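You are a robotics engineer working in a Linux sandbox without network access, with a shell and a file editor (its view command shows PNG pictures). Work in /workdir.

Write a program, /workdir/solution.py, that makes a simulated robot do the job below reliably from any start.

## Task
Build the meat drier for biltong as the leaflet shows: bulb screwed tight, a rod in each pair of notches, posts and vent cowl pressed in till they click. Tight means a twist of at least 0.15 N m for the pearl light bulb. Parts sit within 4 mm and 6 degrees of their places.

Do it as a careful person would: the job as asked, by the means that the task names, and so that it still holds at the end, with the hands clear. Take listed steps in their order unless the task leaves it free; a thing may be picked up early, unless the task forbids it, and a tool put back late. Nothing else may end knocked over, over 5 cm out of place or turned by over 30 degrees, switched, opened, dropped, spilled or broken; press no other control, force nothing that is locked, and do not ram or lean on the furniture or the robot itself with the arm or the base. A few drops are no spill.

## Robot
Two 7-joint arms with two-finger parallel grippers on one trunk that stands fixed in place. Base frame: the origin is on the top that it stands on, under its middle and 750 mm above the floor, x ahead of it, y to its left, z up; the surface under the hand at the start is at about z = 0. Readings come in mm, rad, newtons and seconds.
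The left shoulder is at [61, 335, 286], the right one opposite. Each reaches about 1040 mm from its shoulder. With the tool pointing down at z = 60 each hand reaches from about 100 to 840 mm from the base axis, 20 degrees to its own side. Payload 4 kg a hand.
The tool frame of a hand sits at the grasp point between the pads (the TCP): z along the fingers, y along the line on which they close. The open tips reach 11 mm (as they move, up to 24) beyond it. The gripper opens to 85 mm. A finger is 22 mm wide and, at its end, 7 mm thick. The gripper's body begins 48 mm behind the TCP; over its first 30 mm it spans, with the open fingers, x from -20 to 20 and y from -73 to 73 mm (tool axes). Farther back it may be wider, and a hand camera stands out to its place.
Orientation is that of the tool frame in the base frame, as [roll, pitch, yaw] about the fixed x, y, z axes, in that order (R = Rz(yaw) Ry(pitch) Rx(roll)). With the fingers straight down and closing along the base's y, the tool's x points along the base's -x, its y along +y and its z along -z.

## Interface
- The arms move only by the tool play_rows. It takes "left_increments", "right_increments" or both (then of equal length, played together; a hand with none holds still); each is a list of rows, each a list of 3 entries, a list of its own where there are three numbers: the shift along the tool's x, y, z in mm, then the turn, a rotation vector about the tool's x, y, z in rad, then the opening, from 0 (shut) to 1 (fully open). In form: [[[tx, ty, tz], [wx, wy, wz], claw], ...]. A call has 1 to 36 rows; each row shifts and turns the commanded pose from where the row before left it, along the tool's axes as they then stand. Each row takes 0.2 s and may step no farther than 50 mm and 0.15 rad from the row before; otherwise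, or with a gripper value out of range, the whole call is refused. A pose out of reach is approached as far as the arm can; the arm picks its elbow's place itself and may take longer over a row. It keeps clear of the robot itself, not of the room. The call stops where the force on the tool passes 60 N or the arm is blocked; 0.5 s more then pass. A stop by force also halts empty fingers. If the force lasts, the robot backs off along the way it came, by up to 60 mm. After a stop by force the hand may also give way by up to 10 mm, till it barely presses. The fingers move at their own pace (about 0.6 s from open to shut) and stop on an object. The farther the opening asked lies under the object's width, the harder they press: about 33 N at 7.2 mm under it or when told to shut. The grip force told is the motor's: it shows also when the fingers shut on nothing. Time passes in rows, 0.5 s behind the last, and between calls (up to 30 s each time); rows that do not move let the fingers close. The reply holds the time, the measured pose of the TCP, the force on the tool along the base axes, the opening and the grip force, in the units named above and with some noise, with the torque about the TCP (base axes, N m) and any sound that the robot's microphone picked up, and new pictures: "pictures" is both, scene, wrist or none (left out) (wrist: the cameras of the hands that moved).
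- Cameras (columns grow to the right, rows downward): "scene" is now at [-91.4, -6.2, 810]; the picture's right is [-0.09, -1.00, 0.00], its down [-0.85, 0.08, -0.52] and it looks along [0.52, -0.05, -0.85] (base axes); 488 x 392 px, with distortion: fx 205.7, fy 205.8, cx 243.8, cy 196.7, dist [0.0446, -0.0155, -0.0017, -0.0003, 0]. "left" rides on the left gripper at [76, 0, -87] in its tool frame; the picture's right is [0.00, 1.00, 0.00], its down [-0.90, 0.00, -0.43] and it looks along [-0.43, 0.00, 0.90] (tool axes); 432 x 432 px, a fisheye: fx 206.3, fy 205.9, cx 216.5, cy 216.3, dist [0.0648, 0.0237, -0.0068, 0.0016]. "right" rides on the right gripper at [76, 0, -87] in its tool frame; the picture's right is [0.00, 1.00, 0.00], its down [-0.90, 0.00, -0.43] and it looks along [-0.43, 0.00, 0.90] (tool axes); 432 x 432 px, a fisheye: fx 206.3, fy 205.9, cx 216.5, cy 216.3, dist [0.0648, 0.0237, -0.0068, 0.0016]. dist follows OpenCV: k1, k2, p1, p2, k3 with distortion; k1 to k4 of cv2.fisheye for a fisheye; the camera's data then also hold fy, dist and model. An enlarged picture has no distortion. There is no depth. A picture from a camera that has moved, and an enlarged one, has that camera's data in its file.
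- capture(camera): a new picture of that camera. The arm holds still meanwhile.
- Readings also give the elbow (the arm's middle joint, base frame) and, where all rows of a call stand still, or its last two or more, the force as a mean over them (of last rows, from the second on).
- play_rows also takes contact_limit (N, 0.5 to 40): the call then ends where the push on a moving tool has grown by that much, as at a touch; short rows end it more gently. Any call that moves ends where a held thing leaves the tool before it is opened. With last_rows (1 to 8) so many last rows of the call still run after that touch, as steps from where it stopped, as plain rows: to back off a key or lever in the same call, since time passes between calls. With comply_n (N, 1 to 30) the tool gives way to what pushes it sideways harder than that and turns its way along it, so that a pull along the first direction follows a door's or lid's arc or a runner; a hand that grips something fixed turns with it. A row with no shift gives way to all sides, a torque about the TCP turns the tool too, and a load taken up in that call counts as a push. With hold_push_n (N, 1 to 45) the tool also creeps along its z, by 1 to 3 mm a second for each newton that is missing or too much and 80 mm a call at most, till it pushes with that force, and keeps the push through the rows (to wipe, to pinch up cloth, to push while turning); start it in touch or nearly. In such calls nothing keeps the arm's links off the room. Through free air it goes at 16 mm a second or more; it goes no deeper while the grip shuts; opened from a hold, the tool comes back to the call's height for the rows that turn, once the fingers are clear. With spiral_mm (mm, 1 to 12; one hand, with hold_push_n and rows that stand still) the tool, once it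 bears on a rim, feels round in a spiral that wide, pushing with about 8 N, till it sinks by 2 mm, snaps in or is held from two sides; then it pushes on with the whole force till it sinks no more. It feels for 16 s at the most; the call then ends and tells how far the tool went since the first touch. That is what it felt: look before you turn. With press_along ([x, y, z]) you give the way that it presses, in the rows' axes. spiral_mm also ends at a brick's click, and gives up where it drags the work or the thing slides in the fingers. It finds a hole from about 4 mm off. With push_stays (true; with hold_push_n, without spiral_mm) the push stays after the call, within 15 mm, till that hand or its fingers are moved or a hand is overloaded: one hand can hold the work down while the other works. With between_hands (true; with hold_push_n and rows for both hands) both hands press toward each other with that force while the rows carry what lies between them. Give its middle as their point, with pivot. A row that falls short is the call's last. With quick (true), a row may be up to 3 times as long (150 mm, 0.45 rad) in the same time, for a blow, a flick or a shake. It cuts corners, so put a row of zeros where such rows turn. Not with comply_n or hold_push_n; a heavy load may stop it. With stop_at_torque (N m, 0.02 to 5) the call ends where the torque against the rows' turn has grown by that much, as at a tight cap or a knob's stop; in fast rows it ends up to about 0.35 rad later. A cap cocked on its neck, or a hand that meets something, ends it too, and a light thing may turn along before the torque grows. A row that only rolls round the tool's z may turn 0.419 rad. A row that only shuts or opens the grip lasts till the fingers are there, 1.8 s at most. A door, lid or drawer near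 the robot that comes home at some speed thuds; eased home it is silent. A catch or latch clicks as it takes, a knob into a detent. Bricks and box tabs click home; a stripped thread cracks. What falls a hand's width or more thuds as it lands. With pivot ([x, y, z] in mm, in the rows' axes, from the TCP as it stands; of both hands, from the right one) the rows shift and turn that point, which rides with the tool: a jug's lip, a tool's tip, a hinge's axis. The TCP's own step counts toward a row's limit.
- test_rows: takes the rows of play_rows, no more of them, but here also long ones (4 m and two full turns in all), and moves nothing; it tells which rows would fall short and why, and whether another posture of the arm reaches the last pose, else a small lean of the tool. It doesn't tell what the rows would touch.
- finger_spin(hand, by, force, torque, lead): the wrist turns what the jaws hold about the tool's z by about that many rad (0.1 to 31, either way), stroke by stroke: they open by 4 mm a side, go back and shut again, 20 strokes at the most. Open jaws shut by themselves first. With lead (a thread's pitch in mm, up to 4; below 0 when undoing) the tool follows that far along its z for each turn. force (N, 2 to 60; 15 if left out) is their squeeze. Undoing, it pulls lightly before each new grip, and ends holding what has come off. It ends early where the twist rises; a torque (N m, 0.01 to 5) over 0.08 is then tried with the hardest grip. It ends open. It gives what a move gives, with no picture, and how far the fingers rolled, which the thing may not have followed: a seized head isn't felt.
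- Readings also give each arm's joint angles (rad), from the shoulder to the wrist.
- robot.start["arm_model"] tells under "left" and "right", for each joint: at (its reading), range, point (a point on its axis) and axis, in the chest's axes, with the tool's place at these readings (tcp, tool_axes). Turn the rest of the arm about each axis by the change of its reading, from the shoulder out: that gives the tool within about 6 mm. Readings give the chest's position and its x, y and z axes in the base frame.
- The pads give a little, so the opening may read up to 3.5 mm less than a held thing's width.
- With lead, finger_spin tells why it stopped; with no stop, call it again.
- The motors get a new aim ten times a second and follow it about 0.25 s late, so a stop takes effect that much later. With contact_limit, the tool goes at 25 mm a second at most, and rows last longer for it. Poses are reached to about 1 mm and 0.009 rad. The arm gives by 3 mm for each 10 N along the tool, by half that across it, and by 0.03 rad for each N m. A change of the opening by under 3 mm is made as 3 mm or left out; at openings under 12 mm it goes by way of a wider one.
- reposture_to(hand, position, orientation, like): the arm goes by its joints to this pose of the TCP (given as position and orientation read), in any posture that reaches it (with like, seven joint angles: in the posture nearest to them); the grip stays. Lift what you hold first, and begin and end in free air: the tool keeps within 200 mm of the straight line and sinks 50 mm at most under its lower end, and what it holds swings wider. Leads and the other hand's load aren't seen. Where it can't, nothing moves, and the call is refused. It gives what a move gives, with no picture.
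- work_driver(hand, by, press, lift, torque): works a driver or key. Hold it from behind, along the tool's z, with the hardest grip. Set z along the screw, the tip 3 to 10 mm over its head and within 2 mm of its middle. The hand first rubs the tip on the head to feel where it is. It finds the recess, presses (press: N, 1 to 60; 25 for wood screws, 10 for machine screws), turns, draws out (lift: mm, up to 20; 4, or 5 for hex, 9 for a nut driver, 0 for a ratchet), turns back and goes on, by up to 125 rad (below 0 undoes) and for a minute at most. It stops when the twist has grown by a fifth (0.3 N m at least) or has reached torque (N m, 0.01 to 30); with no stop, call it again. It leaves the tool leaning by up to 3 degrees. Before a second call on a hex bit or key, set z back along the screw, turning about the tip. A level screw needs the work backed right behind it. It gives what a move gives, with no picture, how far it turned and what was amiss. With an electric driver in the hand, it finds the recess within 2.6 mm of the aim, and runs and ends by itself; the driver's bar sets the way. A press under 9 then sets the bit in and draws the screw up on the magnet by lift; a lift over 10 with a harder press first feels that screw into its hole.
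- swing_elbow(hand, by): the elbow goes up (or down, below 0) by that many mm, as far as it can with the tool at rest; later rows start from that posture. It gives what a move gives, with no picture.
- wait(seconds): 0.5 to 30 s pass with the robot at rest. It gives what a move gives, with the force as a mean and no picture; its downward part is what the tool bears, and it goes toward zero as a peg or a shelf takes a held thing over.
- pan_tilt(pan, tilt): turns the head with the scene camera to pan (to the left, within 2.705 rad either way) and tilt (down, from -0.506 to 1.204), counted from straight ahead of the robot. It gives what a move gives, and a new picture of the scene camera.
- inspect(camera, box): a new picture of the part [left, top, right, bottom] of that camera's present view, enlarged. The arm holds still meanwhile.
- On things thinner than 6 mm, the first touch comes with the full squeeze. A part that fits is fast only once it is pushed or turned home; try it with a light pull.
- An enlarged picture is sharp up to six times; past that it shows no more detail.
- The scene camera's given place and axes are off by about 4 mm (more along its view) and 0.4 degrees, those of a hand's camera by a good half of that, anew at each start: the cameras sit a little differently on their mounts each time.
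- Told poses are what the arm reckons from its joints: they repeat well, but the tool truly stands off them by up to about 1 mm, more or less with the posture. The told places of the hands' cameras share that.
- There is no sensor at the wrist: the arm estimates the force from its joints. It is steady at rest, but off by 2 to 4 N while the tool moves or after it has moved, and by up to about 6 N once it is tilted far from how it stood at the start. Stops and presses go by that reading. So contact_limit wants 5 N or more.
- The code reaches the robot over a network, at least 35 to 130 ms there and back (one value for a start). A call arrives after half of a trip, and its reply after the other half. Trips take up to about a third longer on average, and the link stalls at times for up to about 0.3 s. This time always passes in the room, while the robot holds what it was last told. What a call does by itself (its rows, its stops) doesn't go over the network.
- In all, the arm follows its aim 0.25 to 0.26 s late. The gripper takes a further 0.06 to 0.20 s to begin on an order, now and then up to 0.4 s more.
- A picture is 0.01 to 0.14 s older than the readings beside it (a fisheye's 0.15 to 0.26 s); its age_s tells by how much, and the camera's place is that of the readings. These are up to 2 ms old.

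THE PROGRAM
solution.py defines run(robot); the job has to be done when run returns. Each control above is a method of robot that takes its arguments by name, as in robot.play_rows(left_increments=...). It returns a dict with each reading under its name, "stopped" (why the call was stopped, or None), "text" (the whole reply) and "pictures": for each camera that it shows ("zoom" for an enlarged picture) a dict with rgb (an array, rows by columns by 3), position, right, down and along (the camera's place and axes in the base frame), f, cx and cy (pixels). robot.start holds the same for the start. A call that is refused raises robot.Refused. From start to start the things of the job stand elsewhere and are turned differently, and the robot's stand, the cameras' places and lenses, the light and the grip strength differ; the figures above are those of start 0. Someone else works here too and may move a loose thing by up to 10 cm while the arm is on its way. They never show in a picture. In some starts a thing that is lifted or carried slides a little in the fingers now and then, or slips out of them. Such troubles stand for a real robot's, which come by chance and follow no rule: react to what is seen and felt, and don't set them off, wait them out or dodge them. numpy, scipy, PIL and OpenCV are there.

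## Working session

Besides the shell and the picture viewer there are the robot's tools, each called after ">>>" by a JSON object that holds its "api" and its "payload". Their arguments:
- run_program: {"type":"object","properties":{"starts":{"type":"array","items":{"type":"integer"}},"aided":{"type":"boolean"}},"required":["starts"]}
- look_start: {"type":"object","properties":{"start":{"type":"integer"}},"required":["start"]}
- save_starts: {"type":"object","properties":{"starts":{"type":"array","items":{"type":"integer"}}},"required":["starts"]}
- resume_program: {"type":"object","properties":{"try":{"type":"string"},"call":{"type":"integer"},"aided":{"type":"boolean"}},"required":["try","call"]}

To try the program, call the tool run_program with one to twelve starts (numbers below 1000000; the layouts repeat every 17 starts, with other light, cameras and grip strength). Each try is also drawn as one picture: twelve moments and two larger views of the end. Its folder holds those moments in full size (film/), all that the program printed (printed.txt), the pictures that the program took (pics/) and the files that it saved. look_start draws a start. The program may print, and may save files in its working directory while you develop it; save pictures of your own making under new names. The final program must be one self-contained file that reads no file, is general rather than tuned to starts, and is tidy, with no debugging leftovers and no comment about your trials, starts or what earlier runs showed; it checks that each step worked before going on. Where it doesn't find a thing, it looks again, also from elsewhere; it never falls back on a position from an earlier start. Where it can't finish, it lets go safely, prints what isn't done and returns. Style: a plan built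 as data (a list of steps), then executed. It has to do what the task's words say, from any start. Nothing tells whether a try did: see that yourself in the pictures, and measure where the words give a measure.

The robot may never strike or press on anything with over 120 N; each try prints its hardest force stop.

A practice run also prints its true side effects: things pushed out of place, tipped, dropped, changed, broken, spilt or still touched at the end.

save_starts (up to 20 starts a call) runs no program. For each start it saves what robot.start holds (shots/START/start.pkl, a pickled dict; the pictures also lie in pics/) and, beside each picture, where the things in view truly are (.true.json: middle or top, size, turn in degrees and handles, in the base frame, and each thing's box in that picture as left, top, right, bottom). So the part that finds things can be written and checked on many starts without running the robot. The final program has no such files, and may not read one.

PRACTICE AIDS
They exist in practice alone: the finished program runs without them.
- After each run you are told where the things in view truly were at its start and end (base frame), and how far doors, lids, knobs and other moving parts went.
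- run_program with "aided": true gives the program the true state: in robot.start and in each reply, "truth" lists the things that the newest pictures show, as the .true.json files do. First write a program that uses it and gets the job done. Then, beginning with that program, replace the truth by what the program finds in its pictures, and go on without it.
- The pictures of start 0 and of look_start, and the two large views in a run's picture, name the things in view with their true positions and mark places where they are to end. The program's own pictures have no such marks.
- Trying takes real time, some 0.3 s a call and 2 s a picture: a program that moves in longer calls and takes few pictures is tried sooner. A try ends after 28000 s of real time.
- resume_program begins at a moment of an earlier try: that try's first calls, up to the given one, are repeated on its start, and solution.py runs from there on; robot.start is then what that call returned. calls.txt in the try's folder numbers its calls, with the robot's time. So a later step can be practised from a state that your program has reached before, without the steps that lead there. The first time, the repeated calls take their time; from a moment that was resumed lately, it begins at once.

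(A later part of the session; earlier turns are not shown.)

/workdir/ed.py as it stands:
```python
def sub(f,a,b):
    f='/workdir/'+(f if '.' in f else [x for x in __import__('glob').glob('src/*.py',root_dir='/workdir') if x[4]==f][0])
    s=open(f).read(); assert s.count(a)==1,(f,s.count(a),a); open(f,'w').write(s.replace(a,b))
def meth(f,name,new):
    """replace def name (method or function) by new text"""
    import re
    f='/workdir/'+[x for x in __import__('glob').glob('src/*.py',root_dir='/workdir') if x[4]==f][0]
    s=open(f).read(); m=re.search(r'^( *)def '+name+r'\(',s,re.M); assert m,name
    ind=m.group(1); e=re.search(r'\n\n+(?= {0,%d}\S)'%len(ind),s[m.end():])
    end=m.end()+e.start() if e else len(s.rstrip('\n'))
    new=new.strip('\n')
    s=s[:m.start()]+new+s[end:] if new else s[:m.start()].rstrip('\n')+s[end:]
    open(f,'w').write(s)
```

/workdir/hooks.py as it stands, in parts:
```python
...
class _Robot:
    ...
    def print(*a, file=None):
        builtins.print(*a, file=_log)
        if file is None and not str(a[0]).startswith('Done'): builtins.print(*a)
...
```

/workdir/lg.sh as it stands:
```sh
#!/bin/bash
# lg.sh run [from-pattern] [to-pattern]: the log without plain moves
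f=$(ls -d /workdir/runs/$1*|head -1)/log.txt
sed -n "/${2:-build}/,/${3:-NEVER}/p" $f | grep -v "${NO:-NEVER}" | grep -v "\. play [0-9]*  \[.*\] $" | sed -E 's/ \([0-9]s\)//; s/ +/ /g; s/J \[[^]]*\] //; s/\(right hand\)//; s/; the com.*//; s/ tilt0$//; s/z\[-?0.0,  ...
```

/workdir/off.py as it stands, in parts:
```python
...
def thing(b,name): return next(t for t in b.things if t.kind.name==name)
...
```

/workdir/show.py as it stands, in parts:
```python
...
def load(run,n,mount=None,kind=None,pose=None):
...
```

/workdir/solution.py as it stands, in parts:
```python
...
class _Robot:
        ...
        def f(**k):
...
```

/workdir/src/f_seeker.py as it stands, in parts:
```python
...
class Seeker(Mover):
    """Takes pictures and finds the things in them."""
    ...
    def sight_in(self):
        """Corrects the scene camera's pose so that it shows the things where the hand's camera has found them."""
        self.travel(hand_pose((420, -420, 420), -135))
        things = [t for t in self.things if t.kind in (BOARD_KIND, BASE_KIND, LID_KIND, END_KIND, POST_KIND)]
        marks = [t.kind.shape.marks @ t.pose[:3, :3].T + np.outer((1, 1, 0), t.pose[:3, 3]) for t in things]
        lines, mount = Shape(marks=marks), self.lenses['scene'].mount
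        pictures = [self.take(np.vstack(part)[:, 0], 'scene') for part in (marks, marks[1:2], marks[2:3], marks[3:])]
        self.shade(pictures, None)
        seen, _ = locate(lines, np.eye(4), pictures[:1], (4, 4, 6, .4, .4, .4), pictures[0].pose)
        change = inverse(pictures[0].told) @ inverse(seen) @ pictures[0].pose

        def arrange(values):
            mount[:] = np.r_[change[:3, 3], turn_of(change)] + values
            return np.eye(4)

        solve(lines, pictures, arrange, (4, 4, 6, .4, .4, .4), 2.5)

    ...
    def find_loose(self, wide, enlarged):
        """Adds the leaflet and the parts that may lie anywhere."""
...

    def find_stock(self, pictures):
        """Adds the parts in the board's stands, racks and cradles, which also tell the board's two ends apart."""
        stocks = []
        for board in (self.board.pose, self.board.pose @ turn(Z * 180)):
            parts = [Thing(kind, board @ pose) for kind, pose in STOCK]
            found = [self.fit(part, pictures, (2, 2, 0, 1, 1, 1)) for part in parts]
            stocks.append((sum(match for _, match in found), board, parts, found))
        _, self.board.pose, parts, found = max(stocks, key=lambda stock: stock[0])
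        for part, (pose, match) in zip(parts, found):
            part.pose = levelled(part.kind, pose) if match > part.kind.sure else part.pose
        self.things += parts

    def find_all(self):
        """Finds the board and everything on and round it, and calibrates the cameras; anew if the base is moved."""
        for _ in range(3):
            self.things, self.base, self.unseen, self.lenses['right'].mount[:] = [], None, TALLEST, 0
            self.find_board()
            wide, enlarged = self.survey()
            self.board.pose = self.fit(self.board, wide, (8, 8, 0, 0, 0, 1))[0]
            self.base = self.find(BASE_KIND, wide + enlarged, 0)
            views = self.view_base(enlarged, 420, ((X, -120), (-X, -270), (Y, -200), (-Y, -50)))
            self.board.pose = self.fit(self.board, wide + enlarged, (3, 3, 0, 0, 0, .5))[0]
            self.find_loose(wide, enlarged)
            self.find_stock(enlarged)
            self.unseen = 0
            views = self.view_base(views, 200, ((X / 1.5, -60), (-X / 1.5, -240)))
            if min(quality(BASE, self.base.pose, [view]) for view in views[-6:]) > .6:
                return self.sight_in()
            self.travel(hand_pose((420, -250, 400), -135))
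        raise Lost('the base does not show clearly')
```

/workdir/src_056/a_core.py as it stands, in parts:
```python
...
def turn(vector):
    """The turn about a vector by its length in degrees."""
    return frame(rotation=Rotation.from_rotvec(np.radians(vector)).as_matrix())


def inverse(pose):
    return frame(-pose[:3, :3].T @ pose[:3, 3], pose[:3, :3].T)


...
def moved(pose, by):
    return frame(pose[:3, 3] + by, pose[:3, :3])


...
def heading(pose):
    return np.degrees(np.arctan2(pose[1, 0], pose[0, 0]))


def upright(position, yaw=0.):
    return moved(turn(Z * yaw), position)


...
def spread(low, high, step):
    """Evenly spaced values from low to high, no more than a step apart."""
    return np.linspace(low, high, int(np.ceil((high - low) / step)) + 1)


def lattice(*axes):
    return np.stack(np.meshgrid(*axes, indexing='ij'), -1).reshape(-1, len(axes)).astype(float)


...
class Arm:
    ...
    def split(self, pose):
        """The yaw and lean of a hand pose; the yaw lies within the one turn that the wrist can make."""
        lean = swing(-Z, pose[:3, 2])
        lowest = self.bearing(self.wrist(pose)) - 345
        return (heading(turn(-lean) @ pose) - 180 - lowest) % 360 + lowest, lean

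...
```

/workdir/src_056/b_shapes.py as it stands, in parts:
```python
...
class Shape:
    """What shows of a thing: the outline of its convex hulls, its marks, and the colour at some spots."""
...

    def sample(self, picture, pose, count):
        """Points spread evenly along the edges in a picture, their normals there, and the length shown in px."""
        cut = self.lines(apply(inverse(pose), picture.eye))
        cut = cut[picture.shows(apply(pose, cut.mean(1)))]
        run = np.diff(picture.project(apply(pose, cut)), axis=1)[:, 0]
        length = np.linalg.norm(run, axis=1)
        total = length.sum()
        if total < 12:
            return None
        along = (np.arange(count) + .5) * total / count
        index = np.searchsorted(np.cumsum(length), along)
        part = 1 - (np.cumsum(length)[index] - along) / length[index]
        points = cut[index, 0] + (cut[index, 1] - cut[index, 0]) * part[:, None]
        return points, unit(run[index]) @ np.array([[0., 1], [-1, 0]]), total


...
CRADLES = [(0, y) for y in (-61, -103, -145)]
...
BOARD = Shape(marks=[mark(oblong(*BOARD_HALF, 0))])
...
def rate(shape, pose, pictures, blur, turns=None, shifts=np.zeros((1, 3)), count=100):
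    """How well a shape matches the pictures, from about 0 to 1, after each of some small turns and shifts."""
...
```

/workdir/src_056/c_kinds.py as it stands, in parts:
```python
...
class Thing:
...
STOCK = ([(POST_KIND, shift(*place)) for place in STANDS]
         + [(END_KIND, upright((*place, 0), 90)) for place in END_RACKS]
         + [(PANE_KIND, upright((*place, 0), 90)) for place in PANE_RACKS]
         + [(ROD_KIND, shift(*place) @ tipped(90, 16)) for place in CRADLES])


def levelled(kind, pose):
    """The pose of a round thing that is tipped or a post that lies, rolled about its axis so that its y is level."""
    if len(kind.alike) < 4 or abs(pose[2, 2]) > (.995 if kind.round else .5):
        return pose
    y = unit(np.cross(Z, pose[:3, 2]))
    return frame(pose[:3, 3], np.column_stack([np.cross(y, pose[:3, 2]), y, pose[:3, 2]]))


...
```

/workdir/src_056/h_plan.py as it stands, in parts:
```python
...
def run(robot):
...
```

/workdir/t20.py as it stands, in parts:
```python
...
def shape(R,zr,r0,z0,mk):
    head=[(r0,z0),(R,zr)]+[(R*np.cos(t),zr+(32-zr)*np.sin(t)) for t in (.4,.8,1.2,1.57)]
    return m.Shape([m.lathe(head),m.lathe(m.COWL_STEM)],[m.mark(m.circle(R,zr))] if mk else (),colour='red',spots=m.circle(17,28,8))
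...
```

```bash
cd /workdir && cat > /tmp/e.py <<'EOF'
from ed import *
sub('b', '''    def sample(self, picture''', '''    def marks_at(self, pose):
        return self.marks @ pose[:3, :3].T + np.outer((1, 1, 0), pose[:3, 3])

    def sample(self, picture''')
sub('f', "marks = [t.kind.shape.marks @ t.pose[:3, :3].T + np.outer((1, 1, 0), t.pose[:3, 3]) for t in things]", "marks = [thing.kind.shape.marks_at(thing.pose) for thing in things]")
sub('c', '''for place in CRADLES])
''', '''for place in CRADLES])
STOCKED_BOARD = Shape(marks=[BOARD.marks] + [kind.shape.marks_at(pose) for kind, pose in STOCK])
''')
meth('f', 'find_stock', '''
    def find_stock(self, pictures):
        """Adds the parts in the board's stands, racks and cradles, which also tell just how the board lies."""
        fits = []
        for board in (self.board.pose, self.board.pose @ turn(Z * 180)):
            shifts = lattice(spread(-90, 90, 2), spread(-12, 12, 2), [0]) @ board[:3, :3].T
            guess = moved(board, shifts[rate(STOCKED_BOARD, board, pictures, 1.5, shifts=shifts, count=300).argmax()])
            fits.append(self.fit(self.board, pictures, (2, 2, 0, 0, 0, .3), guess, shape=STOCKED_BOARD))
        self.board.pose = max(fits, key=lambda fit: fit[1])[0]
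        parts = [Thing(kind, self.board.pose @ pose) for kind, pose in STOCK]
        for part in parts:
            pose, match = self.fit(part, pictures, (2, 2, 0, 1, 1, 1))
            part.pose = levelled(part.kind, pose) if match > part.kind.sure else part.pose
        self.things += parts
''')
sub('f', '''            self.board.pose = self.fit(self.board, wide + enlarged, (3, 3, 0, 0, 0, .5))[0]
            self.find_loose(wide, enlarged)
            self.find_stock(enlarged)
''', '''            self.board.pose = self.fit(self.board, wide + enlarged, (3, 3, 0, 0, 0, .5))[0]
            self.find_stock(enlarged)
            self.find_loose(wide, enlarged)
''')
EOF
PYTHONPATH=. python3 /tmp/e.py && cat > stock_test.py <<'EOF'
import show,sys,glob,numpy as np,multiprocessing as mp
m=show.m; np.set_printoptions(precision=1,suppress=True)
B=m.upright((484.7,-94.9,0),135)
def one(run):
    F=show.fits(run); f=next(f for f in F if f['shape']=='POST'); P=[show.load(run,n,mo) for n,mo in zip(f['pics'],f['mounts'])]
    b=[f for f in F if f['shape']=='BOARD'][1]['pose']; out=[]
    rng=np.random.default_rng(1)
    for k in range(2):
        s=m.Seeker.__new__(m.Seeker); g=b if k==0 else B@m.upright((rng.uniform(-70,70),rng.uniform(-6,6),12),180+rng.uniform(-.3,.3))
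        s.board=m.Thing(m.BOARD_KIND,g); s.things=[s.board]; qs=[]
        fit=s.fit
        def ff(*a,**k):
            r=fit(*a,**k); qs.append(r[1]); return r
        s.fit=ff; s.find_stock(P); d=m.inverse(B)@s.board.pose
        out.append(f"{d[:2,3]} h{m.heading(d):.2f} q{qs[0]:.2f}/{qs[1]:.2f} min{min(qs[2:]):.2f}")
    return run.split('/')[-1]+' '+' | '.join(out)
if __name__=='__main__':
    runs=[r for r in sorted(glob.glob('/workdir/runs/05[679]_*'))]
    for l in mp.Pool(6).imap(one,runs): print(l)
EOF
nproc; OMP_NUM_THREADS=1 python3 stock_test.py
```

```text
2
056_start132 [-0.1  0.2] h0.05 q0.53/0.19 min0.56 | [-0.1  0.2] h0.05 q0.19/0.52 min0.57
056_start133 [1.4 3.9] h-0.08 q0.42/0.22 min0.49 | [1.4 3.9] h-0.08 q0.23/0.42 min0.49
056_start134 [0.5 0.1] h0.06 q0.48/0.16 min0.49 | [0.6 0.1] h0.05 q0.16/0.48 min0.50
056_start135 [-0.7 -0.2] h0.18 q0.50/0.18 min0.55 | [-0.4  0.6] h0.02 q0.16/0.51 min0.55
056_start136 [-1.4 -1.3] h0.14 q0.50/0.19 min0.53 | [-1.4 -1.3] h0.14 q0.18/0.50 min0.53
056_start137 [-0.   0.6] h-0.00 q0.52/0.18 min0.51 | [-0.   0.6] h-0.00 q0.18/0.52 min0.51
056_start138 [-0.2  0.4] h0.15 q0.51/0.18 min0.57 | [-0.2  0.4] h0.15 q0.18/0.51 min0.57
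056_start139 [-0.4 -0.4] h0.18 q0.49/0.17 min0.51 | [-0.4 -0.4] h0.18 q0.17/0.49 min0.51
057_start132 [-0.4 -0. ] h0.06 q0.52/0.20 min0.57 | [-0.4 -0. ] h0.06 q0.20/0.52 min0.57
057_start133 [-0.1  0.3] h-0.05 q0.44/0.22 min0.47 | [-0.1  0.3] h-0.05 q0.21/0.44 min0.47
057_start135 [-0.4  0.7] h0.01 q0.51/0.17 min0.39 | [-0.4  0.7] h0.01 q0.17/0.50 min0.38
057_start136 [-1.3 -0.8] h0.04 q0.48/0.19 min0.54 | [-1.3 -0.8] h0.04 q0.19/0.48 min0.54
057_start140 [ 0.5 -0.1] h0.03 q0.50/0.23 min0.56 | [ 0.5 -0.1] h0.03 q0.23/0.50 min0.56
057_start141 [-0.   0.3] h0.09 q0.53/0.19 min0.57 | [-0.   0.3] h0.09 q0.19/0.53 min0.57
057_start142 [-0.8  1. ] h-0.11 q0.52/0.18 min0.57 | [-0.8  1. ] h-0.11 q0.18/0.52 min0.57
057_start144 [-0.2  0.8] h0.05 q0.52/0.18 min0.56 | [-0.2  0.8] h0.05 q0.18/0.52 min0.56
059_start145 [ 0.9 -0. ] h0.05 q0.51/0.19 min0.56 | [ 0.9 -0. ] h0.05 q0.20/0.51 min0.56
059_start146 [-0.7 -0.1] h0.10 q0.48/0.18 min0.49 | [-0.4  0.5] h-0.03 q0.16/0.48 min0.49
059_start147 [1.1 0.7] h0.11 q0.48/0.18 min0.55 | [1.1 0.7] h0.10 q0.18/0.48 min0.55
059_start148 [0.9 0.7] h0.06 q0.46/0.15 min0.49 | [0.9 0.7] h0.06 q0.14/0.46 min0.49
059_start149 [1.2 0. ] h0.07 q0.54/0.18 min0.58 | [1.2 0. ] h0.07 q0.19/0.54 min0.58
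059_start150 [ 0.4 -0.1] h0.34 q0.48/0.20 min0.57 | [0.7 0.7] h0.15 q0.19/0.48 min0.57
059_start151 [ 0.4 -0.9] h0.09 q0.50/0.19 min0.54 | [ 0.4 -0.9] h0.09 q0.18/0.50 min0.53
059_start152 [-0.4  0.4] h0.28 q0.47/0.18 min0.47 | [-0.1  1.3] h0.09 q0.18/0.46 min0.47
059_start153 [-0.  -0.2] h0.18 q0.44/0.21 min0.51 | [-0.  -0.2] h0.18 q0.21/0.44 min0.51
059_start154 [0.2 0.4] h0.06 q0.56/0.19 min0.54 | [0.2 0.4] h0.06 q0.19/0.56 min0.54
059_start155 [-1.2 -0.2] h0.08 q0.43/0.16 min0.43 | [-0.8  0.8] h-0.11 q0.17/0.43 min0.43
059_start156 [0.1 0.6] h0.17 q0.52/0.17 min0.57 | [0.1 0.6] h0.17 q0.18/0.52 min0.57
```

```bash
cd /workdir && NO="fit #" ./lg.sh 059_start154 "= 0 " "= 1 " | head -70
```

```text
44 > build ==================== 0 screw in the bulb real 457s
48 < choose [6.8, 72.0, 0.0, 0.0]
48 > pick 
49 MOVED bulb guard [-275.3 115.1 59. ] -> [-295.1 96.7 59. ]
52 . play 2 {'cl': 20} [-214.8 79.6 88.3] w60.1 F [-1, 0, -3] 
54 . play 7 {'cl': 10} [-214. 76.7 48.4] w60.1 F [0, -2, -2] 
55 > bring 
56 . play 3 {'cl': 10} [-214.1 77.2 63.4] w43.2 F [-1, 0, -3] 
58 < look_at_grip check_grip grip [-0.8 -0.9 13.6] [ 1.2 70.4 1.6] ERR[-0.8 1.2 0.5] tilt78
59 . play 6 {'cl': 10} [-202.5 65.2 89.4] w43.2 F [-2, -2, -3] 
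61 < look_at_grip check_grip grip [-0.5 -1. 13.8] [ 0.9 70.4 1.1] ERR[-0.3 0.3 0.4] tilt78
62 . play 6 {'cl': 10} [-157. 65.3 89.1] w43.2 F [0, -1, -3] 
64 < look_at_grip check_grip grip [-0.6 -1. 13.3] [ 1.1 70.9 1.6] ERR[-0.2 0.5 0.7] tilt78
65 . play 3 {'cl': 10} [-138.9 65.4 89.3] w43.2 F [0, 0, -3] 
67 < look_at_grip check_grip grip [-0.5 -0.8 13.7] [ 0.8 70.2 1.2] ERR[-0.5 0.5 0.4] tilt78
68 . play 10 {'cl': 10} [-101.6 65.3 133. ] w43.2 F [-2, 0, -2] 
70 < look_at_grip check_grip grip [-0.4 -1. 13.6] [ 1.2 69.7 1.9] ERR[-0.5 1.1 0.1] tilt78
71 . play 21 {'cl': 10} [-56.6 64.8 133.4] w43.2 F [0, 0, -2] 
73 < look_at_grip check_grip grip [-0.7 -0.3 14.2] [ 0.5 71.2 0.6] ERR[-0.4 1.1 0.3] tilt71
74 . play 4 {'cl': 10} [-56.5 65. 133.6] w43.2 F [-1, 0, -2] 
76 < look_at_grip check_grip grip [-0.7 -0.1 13.8] [-0.5 69.9 -0.2] ERR[-0.5 0.7 0.9] tilt64
77 . play 4 {'cl': 10} [-56.9 65.3 133.6] w43.2 F [-1, 0, -4] 
79 < look_at_grip check_grip grip [-0.7 0. 14.3] [-0. 70.7 0.2] ERR[-0.4 0.8 0. ] tilt55
80 . play 4 {'cl': 10} [-56.3 65.1 133.1] w43.2 F [-1, -2, -4] 
82 < look_at_grip check_grip grip [-0.7 0.3 14.7] [-0.2 71.7 -0.6] ERR[ 0.9 0.8 -0.2] tilt44
83 . play 4 {'cl': 10} [-56.6 65.3 133.8] w43.2 F [-1, -2, -4] 
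85 < look_at_grip check_grip grip [-0.2 0.1 13.8] [ 0.3 71.4 0.2] ERR[-0.5 -0.1 0.6] tilt33
86 . play 9 {'cl': 10} [-56.4 64.6 133.9] w43.2 F [1, -3, -4] 
88 < look_at_grip check_grip grip [ 0.1 -0.2 14. ] [ 0.1 70.9 0.5] ERR[-0.2 -0.5 1. ] tilt1
89 . play 3 {'cl': 10} [-38.4 64.6 133.2] w42.8 F [2, 0, -4] 
94 < look_at_grip check_grip grip [-1.6 -0.6 10.8] [-2. 71.8 3.7] ERR[-2.4 -0.2 -3.9] tilt4
95 . play 6 {'cl': 10} [-13.1 65.3 125.4] w42.8 F [2, -2, -3] 
95 > insert 
99 < look_at_grip check_grip SLID grip [10.5 0.7 -3.9] [ 1.5 76.1 1.3] ERR[-21.5 0.4 -10.8] tilt4
100 . play 2 {'cl': 20} [ 4.5 63.8 129.8] w42.8 F [1, 0, -4] 
102 . play 9 {'cl': 7} [ 5.5 64.9 113. ] w42.8 F [0, -1, -3] stopped in row 9 : TOUCH
102 < insert height 8.5
102 > release 
108 < choose [inf, 0.0, 0.0, 0.0]
108 > nudge 
screw in the bulb: the hand has no room at the bulb
108 > recover 
109 . play 6 {'cl': 15} [ -0.5 92.6 326.4] w60.5 F [-1, 0, -4] 
114 > seek bulb
120 < detect bulb 1 [70.5 62.3 61.9] z[0.97, -0.03, 0.23] h-1.5 ERR[ 1.3 -0.1 0.1] tilt77
124 < seek 
124 < choose [2.8, 8.0, 0.0, 0.0]
124 > pick 
128 . play 2 {'cl': 20} [ 98.6 61.4 108.2] w60.5 F [-3, 0, -1] 
131 . play 8 {'cl': 10} [74.9 63. 67.6] w60.5 F [-4, 1, 0] 
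132 > bring 
133 . play 6 {'cl': 10} [ 75.5 63.1 109.4] w43.6 F [-4, 0, -1] 
135 < look_at_grip check_grip grip [0.2 0. 8.8] [ 0.6 48. 0.5] ERR[1. 0. 0.2] tilt77
136 . play 3 {'cl': 10} [ 75.7 63.6 109.4] w43.6 F [-4, -1, -1] 
138 < look_at_grip check_grip grip [ 0.5 -0.4 8. ] [ 0.3 48.2 -0.1] ERR[ 1.3 -0.5 1. ] tilt66
139 . play 3 {'cl': 10} [ 75.7 63.2 109.4] w43.6 F [-4, -1, -1] 
141 < look_at_grip check_grip grip [ 0.9 -0.3 8.3] [-0.2 47.9 -0.1] ERR[0.8 0.6 1.2] tilt55
142 . play 3 {'cl': 10} [ 75.4 63. 109.2] w43.6 F [-2, 0, -2] 
144 < look_at_grip check_grip grip [ 0.8 -0.2 8.3] [ 0.7 47.6 1.2] ERR[1.1 0.4 0.9] tilt44
145 . play 3 {'cl': 10} [ 75.4 62.5 109.8] w43.6 F [-2, 1, -2] 
147 < look_at_grip check_grip grip [ 1. -0. 8.8] [ 0.7 47.7 0.7] ERR[ 0.3 -0.1 0.5] tilt32
148 . play 10 {'cl': 10} [ 75.7 63.3 134.3] w43.6 F [-1, 0, -4] 
150 < look_at_grip check_grip grip [ 0.9 -0.2 9.2] [ 0.4 48.3 0.2] ERR[0.8 0.2 0.9] tilt1
151 . play 5 {'cl': 10} [ 35.8 63.9 134.4] w43.6 F [0, -1, -4] 
153 < look_at_grip check_grip grip [ 0.7 -0.2 8.8] [-0. 47.9 -0.7] ERR[-0.3 0.1 0.5] tilt1
154 . play 3 {'cl': 10} [ 15.7 63.4 134.6] w43.6 F [0, 0, -4] 
156 < look_at_grip check_grip grip [ 0.8 -0.1 9. ] [ 0.4 48.3 -0. ] ERR[0. 0.3 0.5] tilt1
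157 . play 5 {'cl': 10} [ -6.2 66. 126.4] w43.6 F [-1, -1, -2] 
157 > insert 
161 < look_at_grip check_grip grip [ 0.9 -0.1 8.6] [ 0. 48.3 0. ] ERR[0.6 0.2 0.4] tilt1
```

```bash
cd /workdir && NO="xx" ./lg.sh 059_start154 "= 0 " "= 1 " | grep -A32 "^89 " | cut -c1-130; NO="fit #" ./lg.sh 059_start154 "= 1 " "Stopped" | head -120 | cut -c1-130
```

```text
89 . play 3 {'cl': 10} [-38.4 64.6 133.2] w42.8 F [2, 0, -4] 
91 < fit #141 BULB q0.31 [-27.6 64. 131.3] z[0.0, -0.07, 1.0] h-1.7 ERR[-1.9 -0.1 -3.2] tilt4
91 < fit #142 BULB q0.23 [-40.9 65.6 132.9] z[-0.43, -0.04, 0.9] h0.3 ERR[-9.9 1.1 -0.5] tilt4
91 < fit #143 BULB q0.05 [-23.9 65.7 106.8] z[-0.03, -0.08, 1.0] h-2.4 ERR[ 2.2 1.8 -27.7] tilt4
91 < fit #144 BULB q0.43 [-25.2 65. 136.4] z[0.0, -0.01, 1.0] h-0.1 ERR[0.5 0.2 1.9] tilt4
91 < fit #145 BULB q0.43 [-25.7 64.8 136. ] z[0.06, -0.01, 1.0] h-0.0 ERR[-0.7 -0. 1.5] tilt4
91 < fit #146 BULB q0.39 [-25.8 64.8 136. ] z[0.16, -0.01, 0.99] h-0.0 ERR[-2.2 -0.1 1.6] tilt4
91 < fit #147 BULB q0.38 [-26.4 64.5 135.3] z[0.51, -0.0, 0.86] h0.1 ERR[-7.1 -0.3 2.5] tilt4
91 < fit #148 BULB q0.38 [-26.2 64.3 135.3] z[0.65, -0.0, 0.76] h0.1 ERR[-8.6 -0.5 3.8] tilt4
94 < fit #149 BULB q0.50 [-24.9 65. 136.5] z[0.01, -0.01, 1.0] h0.0 ERR[ 0. -0.5 1. ] tilt4
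94 < fit #150 BULB q0.42 [-24.3 64.8 137. ] z[0.54, -0.0, 0.84] h0.1 ERR[-6. -0.8 3.4] tilt4
94 < fit #151 BULB q0.43 [-25.5 64.3 135.7] z[0.64, -0.0, 0.77] h0.2 ERR[-8.5 -1.2 3.1] tilt4
94 < fit #152 BULB q0.40 [-25.4 64.9 136.1] z[-0.2, -0.01, 0.98] h-0.1 ERR[ 2.1 -0.7 0.9] tilt4
94 < fit #153 BULB q0.35 [-26.2 64.5 135.3] z[-0.58, -0.0, 0.81] h-0.2 ERR[ 6.1 -1.1 2.1] tilt4
94 < look_at_grip check_grip grip [-1.6 -0.6 10.8] [-2. 71.8 3.7] ERR[-2.4 -0.2 -3.9] tilt4
95 . play 6 {'cl': 10} [-13.1 65.3 125.4] w42.8 F [2, -2, -3] 
95 > insert 
97 < fit #154 BASE q0.42 [-1.4 65. 39.8] up h0.0 ERR[-1.8 -0.6 13.8]
99 < fit #155 BULB q0.13 [ -1.6 65.6 122.9] z[-0.07, -0.05, 1.0] h0.3 ERR[-1.1 0.6 -4.6] tilt4
99 < fit #156 BULB q0.25 [-20.1 66. 116.7] z[0.08, 0.0, 1.0] h-1.9 ERR[-21.5 0.4 -10.8] tilt4
99 < fit #157 BULB q0.07 [-2.6 65.2 97.2] z[0.01, 0.06, 1.0] h-0.9 ERR[ -3.2 -1.1 -30.3] tilt4
99 < fit #158 BULB q0.26 [ 4.6 66.4 127.3] z[0.19, -0.01, 0.98] h-0.0 ERR[1.7 0.9 0. ] tilt4
99 < fit #159 BULB q0.22 [ 12. 64.8 145.7] z[0.52, -0.01, 0.85] h0.0 ERR[ 5.1 -0.7 20. ] tilt4
99 < fit #160 BULB q0.32 [ 1.5 66.5 127.5] z[-0.01, -0.01, 1.0] h-0.1 ERR[1.2 1. 0. ] tilt4
99 < fit #161 BULB q0.20 [-16.6 65.2 143.8] z[-0.59, -0.0, 0.81] h-0.3 ERR[-9.7 -0.4 18.7] tilt4
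99 < fit #162 BULB q0.24 [-18. 64.8 142.8] z[-0.53, -0.0, 0.85] h-0.2 ERR[-11.8 -0.8 17.2] tilt4
99 < look_at_grip check_grip SLID grip [10.5 0.7 -3.9] [ 1.5 76.1 1.3] ERR[-21.5 0.4 -10.8] tilt4
100 . play 2 {'cl': 20} [ 4.5 63.8 129.8] w42.8 F [1, 0, -4] 
102 . play 9 {'cl': 7} [ 5.5 64.9 113. ] w42.8 F [0, -1, -3] stopped in row 9 : TOUCH
102 < insert height 8.5
102 > release 
108 < fit #163 BULB q0.14 [ 0.2 68.6 102.8] z[0.01, 0.08, 1.0] h-2.0 ERR[-57. 4.8 31.3] tilt77
108 < fit #164 BULB q0.41 [-5.9 67. 59.6] z[0.02, -0.0, 1.0] h5.2 ERR[-63.2 4.3 -11.9] tilt77
186 > build ==================== 1 set the guard over the bulb real 759s
190 < choose [1.0, 0.0, 11.0, 2.0]
190 > pick 
194 . play 2 {'cl': 20} [-295.6 97. 132.1] w76.7 F [-2, 1, 0] 
197 . play 8 {'cl': 10} [-294.6 96.7 89.3] w76.7 F [-3, 1, 0] 
198 > bring 
199 . play 3 {'cl': 10} [-295.4 96.7 103.3] w56.5 F [-4, 0, -3] 
201 < look_at_grip check_grip grip [ 0. 0.4 78. ] [-0.2 0.1 0.1] ERR[-0.3 -0. 0.3]
202 . play 9 {'cl': 10} [-261.6 85.7 118.3] w56.5 F [-2, 0, -4] 
204 < look_at_grip check_grip grip [ 0.2 0.2 78. ] [-0.2 0. 0. ] ERR[ 0.3 -0.6 -0.7]
205 . play 6 {'cl': 10} [-216.6 80.1 117.7] w56.5 F [-2, 1, -2] 
207 < look_at_grip check_grip grip [ 0.2 0.7 77.8] [-0.2 0. 0. ] ERR[-0.2 -0. -0.1]
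208 . play 3 {'cl': 10} [-204.3 81. 123.2] w49.3 F [-3, 0, 0] stopped in row 3 : TOUCH
set the guard over the bulb: the guard slipped out of the fingers
208 > recover 
209 . play 7 {'cl': 15} [-204.1 80.6 182. ] w49.0 F [-2, 1, -3] 
213 < choose [1.0, 0.0, 0.0, 2.0]
213 > pick 
217 . play 2 {'cl': 20} [-209.6 84.6 131.3] w76.7 F [-2, -1, -1] 
221 . play 8 {'cl': 10} [-207.8 84.4 89.3] w76.7 F [-2, 0, -2] 
222 > bring 
223 . play 4 {'cl': 10} [-208.2 84.2 118.4] w56.2 F [-2, 1, -4] 
225 < look_at_grip check_grip grip [ 0.8 0.3 77.8] [-0.1 -0. -0. ] ERR[ 0.5 0.6 -0.4]
226 . play 7 {'cl': 10} [-185.5 84.3 130.4] w56.2 F [-1, 1, -3] 
228 < look_at_grip check_grip grip [ 1.2 0.4 78.1] [-0.2 0. 0.1] ERR[ 0.3 0.4 -0.7]
229 . play 5 {'cl': 10} [-149.8 84. 130.5] w54.4 F [-2, -1, -1] 
set the guard over the bulb: the guard hangs by the finger tips
229 > recover 
231 < look_at_grip check_grip SLID grip [ 3.7 0.8 105.8] [-0.2 1.8 -0.1] ERR[ 0.8 -1.7 -0.3] tilt5
231 > set_down 
232 . play 3 {'cl': 10} [-150.1 84.2 146.6] w54.4 F [-2, 0, -2] 
234 < look_at_grip check_grip grip [ 2.5 1. 105.7] [-0.3 1. -0.1] ERR[ 1.5 -1.9 -0.1] tilt5
235 . play 3 {'cl': 10} [-150.5 83.5 146.4] w49.0 F [-2, 1, -1] stopped in row 1 : the held thing left the tool
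236 . play 7 {'cl': 15} [-149.9 83.9 207.3] w49.0 F [-1, 0, -3] 
241 > seek guard
247 < detect guard 3 [-164.6 -6.6 40.6] z[-0.3, 0.95, -0.0] h-72.4 ERR[-1. 5.1 0.4] tilt90
251 < seek 
251 < choose [5.3, 6.0, 0.0, 7.0]
251 > pick 
255 . play 2 {'cl': 20} [-199.2 99.8 82. ] w76.7 F [-2, -1, -3] 
257 . play 10 {'cl': 10} [-186.5 63.1 42.8] w76.7 F [-1, -2, -2] 
258 > bring 
259 . play 9 {'cl': 10} [-186.5 63.7 113. ] w56.2 F [-2, 0, -5] 
261 < look_at_grip check_grip grip [48.2 0.3 54.6] [-0. 44. -0.] ERR[-2.3 5.2 -0.7] tilt90
262 . play 3 {'cl': 10} [-180.9 68.5 112.9] w56.2 F [0, -1, -4] 
264 < look_at_grip check_grip grip [48.3 0.3 54.1] [ 0.1 44.6 -0. ] ERR[-2.8 5.1 -0.4] tilt96
265 . play 3 {'cl': 10} [-180.8 68.2 113.2] w56.2 F [-2, 0, -4] 
267 < look_at_grip check_grip grip [48.2 0.3 54.7] [ 0.1 44.6 0. ] ERR[-1.5 4.8 -0.2] tilt107
268 . play 3 {'cl': 10} [-180.8 69.7 112.6] w56.2 F [-2, 0, -4] 
270 < look_at_grip check_grip grip [48.7 -0.3 51.9] [ 0.1 44.8 -0.1] ERR[-1.2 6. 3.3] tilt118
271 . play 3 {'cl': 10} [-180.5 68.9 112.5] w56.2 F [-2, 1, -3] 
273 < look_at_grip check_grip grip [48.4 0.4 55.1] [ 0.1 44.6 -0.2] ERR[-1.8 4. 1.6] tilt129
274 . play 3 {'cl': 10} [-181.5 69.2 112.6] w56.2 F [-2, 0, -3] 
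276 < look_at_grip check_grip grip [47.8 -0.5 55.2] [-0. 42.2 0.1] ERR[-0.6 2.8 3.8] tilt140
277 . play 10 {'cl': 10} [-181. 69.7 124.7] w56.2 F [-3, 2, -3] 
279 < look_at_grip check_grip grip [49. -0. 55.1] [ 0.1 44.6 -0.2] ERR[-0.7 1.3 4.1] tilt179
280 . play 3 {'cl': 10} [-165.5 75.2 124.7] w56.2 F [-2, 0, -1] 
282 < look_at_grip check_grip grip [47.7 -0.1 55.2] [-0.2 41.5 0.1] ERR[-0.1 -0.4 4.8] tilt179
283 . play 3 {'cl': 10} [-145.6 75. 124.4] w56.2 F [-2, 0, 0] 
285 < look_at_grip check_grip grip [48.9 -0.2 52.6] [-0. 44.1 -0. ] ERR[ 0.2 -1.1 6.6] tilt179
286 . play 3 {'cl': 10} [-126.8 75.4 124.8] w56.2 F [-3, 1, -1] 
288 < look_at_grip check_grip grip [49.2 0.3 54.9] [ 0. 44.9 -0.1] ERR[-0.5 1.2 4.2] tilt179
289 . play 13 {'cl': 10} [-95.4 64. 203.9] w45.4 F [-4, 2, 0] stopped in row 13 : the held thing left the tool
set the guard over the bulb: the guard slipped out of the fingers
289 > recover 
290 . play 6 {'cl': 15} [-84.6 24.7 247.3] w49.3 F [-4, 1, -1] 
291 . play 23 [-84.6 24.7 247.1] w49.3 F [-4, 1, -1] right hand out of reach, approached as far as the arm can: row 1 (row 1: join
293 . play 23 [-83.9 24. 252.7] w49.3 F [-4, 1, -1] right hand out of reach, approached as far as the arm can: row 1 (row 1: joint
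295 > seek guard
301 < detect guard 1 [-97.9 78.2 38.8] z[-0.03, 0.01, 1.0] h-136.6 ERR[ 1.4 -0.4 -1.2] tilt180
305 < seek 
305 < choose [1.0, 0.0, 17.0, 8.0]
305 > pick 
309 . play 2 {'cl': 20} [-102. 83.2 158.8] w76.3 F [-2, 1, -2] 
313 . play 8 {'cl': 10} [-101.9 81.4 116.5] w76.3 F [-3, 0, -2] 
314 > bring 
315 . play 3 {'cl': 10} [-101.5 81.2 131.8] w56.9 F [-2, 2, -4] 
317 < look_at_grip check_grip SLID grip [ 1.1 -0.2 70. ] [ 0. -1.6 -0. ] ERR[-0.4 0.1 6.9] tilt180
318 . play 12 {'cl': 10} [-89.9 69.4 201.7] w56.9 F [-2, 0, -2] 
320 < look_at_grip check_grip grip [ 0.7 -0.8 69.6] [ 0.1 -1.8 -0. ] ERR[ 0.2 -0. 7.1] tilt180
321 . play 6 {'cl': 10} [-63.7 69.9 201.9] w56.9 F [-1, 1, -3] 
323 < look_at_grip check_grip grip [ 0.9 -0.7 69.5] [ 0.1 -1.8 0. ] ERR[0.7 0. 6.4] tilt179
324 . play 3 {'cl': 10} [-45.4 69.7 201.8] w56.9 F [-1, 0, -4] 
326 < look_at_grip check_grip grip [ 0.6 -0.6 69.5] [ 0.2 -1.7 0. ] ERR[ 0.4 -0. 7.3] tilt179
327 . play 3 {'cl': 10} [-27.4 69.2 202.2] w56.9 F [-2, 1, -1] 
329 < look_at_grip check_grip grip [ 0.8 -0.7 69.4] [ 0.2 -1.7 -0. ] ERR[0.8 0.1 6.8] tilt179
330 . play 6 {'cl': 10} [ -2.8 68.9 194.2] w56.9 F [-2, 2, 1] 
330 > insert 
334 < look_at_grip check_grip grip [ 1.2 -0.9 68.7] [ 0.2 -1.9 -0.1] ERR[ 0.4 -0.6 7.6] tilt180
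335 . play 2 {'cl': 20} [ -3.2 68.8 194.4] w56.9 F [-2, 2, 2] 
339 . play 9 {'cl': 7} [ -1.8 68. 194.2] w56.9 F [-2, 2, 0] stopped in row 3 : TOUCH
344 < look_at_grip check_grip grip [ 0.9 -0.8 67.7] [ 0.3 -2.3 -0.1] ERR[0.5 0.2 8.4] tilt180
345 . play 2 {'cl': 20} [ -2. 67.6 194.1] w56.9 F [-4, 1, 5] 
345 < line_up again
346 . play 10 {'cl': 7} [ -2.3 67.7 194.1] w56.9 F [-2, 2, 0] stopped in row 3 : TOUCH
351 < look_at_grip check_grip grip [ 0.5 -0.5 67.7] [ 0.2 -2.8 -0.2] ERR[ 0.6 -0.6 8.5] tilt180
352 . play 2 {'cl': 20} [ -2. 67.2 194.2] w56.9 F [-2, 2, 8] 
354 < line_up again
355 . play 10 {'cl': 7} [ 0.4 69.7 194. ] w56.9 F [-2, 2, 0] stopped in row 3 : TOUCH
360 < look_at_grip check_grip grip [-0.3 -0.4 67.1] [ 0.1 -3.7 -0.2] ERR[ 0.9 -0.6 8.5] tilt179
361 . play 2 {'cl': 20} [ -2.8 69.2 193.6] w56.9 F [-4, 3, 7] 
362 < line_up again
363 . play 10 {'cl': 7} [ -4.2 68.7 193. ] w56.9 F [-3, 2, 0] stopped in row 3 : TOUCH
368 < look_at_grip check_grip grip [-2.9 -0.1 72.3] [ 0.1 -3.6 -0.1] ERR[-0.8 0.8 2.5] tilt179
369 . play 2 {'cl': 20} [ -0.1 68.4 196. ] w56.9 F [-2, 1, -2] 
372 < line_up again
373 . play 9 {'cl': 7} [ -0.7 67.6 193. ] w56.9 F [-2, 0, 0] stopped in row 4 : TOUCH
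378 < look_at_grip check_grip grip [-2. -0.2 69.7] [ 0.5 -4.1 -0.1] ERR[-0.4 0.5 5.6] tilt179
379 . play 2 {'cl': 20} [ -1. 66.3 194.3] w56.9 F [-4, -2, 0] 
381 < line_up again
382 . play 9 {'cl': 7} [ -1.7 66.6 192.8] w56.9 F [-5, -1, 1] stopped in row 4 : TOUCH
set the guard over the bulb: the guard does not go in
383 > recover 
385 < look_at_grip check_grip grip [-2.6 0.1 70. ] [ 0.5 -4.5 0. ] ERR[-0.7 0.4 4.8] tilt180
385 > set_down 
386 . play 3 {'cl': 10} [-11.5 67. 202.8] w56.9 F [-4, 1, -1] 
388 < look_at_grip check_grip grip [-2. -0.8 68.7] [ 0.6 -4.5 -0.1] ERR[-0.4 -0. 6.1] tilt180
389 . play 3 {'cl': 10} [-30.4 67.3 202.7] w56.9 F [-4, 2, -2] 
391 < look_at_grip check_grip grip [-1.9 -0.1 68.8] [ 0.6 -4.5 -0.1] ERR[ 0. -0.1 6. ] tilt180
392 . play 21 {'cl': 10} [-102.4 83.6 138.3] w56.9 F [-3, -1, -2] 
```

```bash
cd /workdir && cat off.py; python3 show.py 059_start154 141 149 156 160
```

```text
import show,pickle,glob,numpy as np,types
m=show.m
def builder(run,n=None):
    run=show.folder(run); st=pickle.load(open(run+'/state00.pkl','rb'))
    n=n or max(int(f[-7:-4]) for f in glob.glob(run+'/k*.pkl'))
    k=pickle.load(open(f'{run}/k{n:03d}.pkl','rb'))
    b=m.Builder(types.SimpleNamespace(start=st['start']))
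    K={x.name:x for x in m.__dict__.values() if isinstance(x,m.Kind)}
    b.things=[m.Thing(K[a],p) for a,p in k['things']]; b.board,b.base=b.things[:2]; b.unseen=0; b.arm.aim=b.arm.pose=k['tool']
    return b
def thing(b,name): return next(t for t in b.things if t.kind.name==name)
def why(b,part,pose,lift=25):
    import collections
    kind=part.kind; relief=b.relief(part); C=collections.Counter()
    for i,hold in enumerate(kind.grasps):
        for same in kind.alike:
            tool=pose@same@hold
            r='up' if tool[2,2]>-.25 else 'reach' if not b.arm.reaches(tool) else 'gap' if b.room(relief,tool,kind.gap)==np.inf else 'shut' if b.room(relief,tool,kind.width)==np.inf else 'back' if b.room(relief,tool@m.shift(0,0,-b.way_in(kind,hold)),kind.gap)==np.inf else 'ok'
            if r!='up': C[i,r]+=1
    return dict(C)
```

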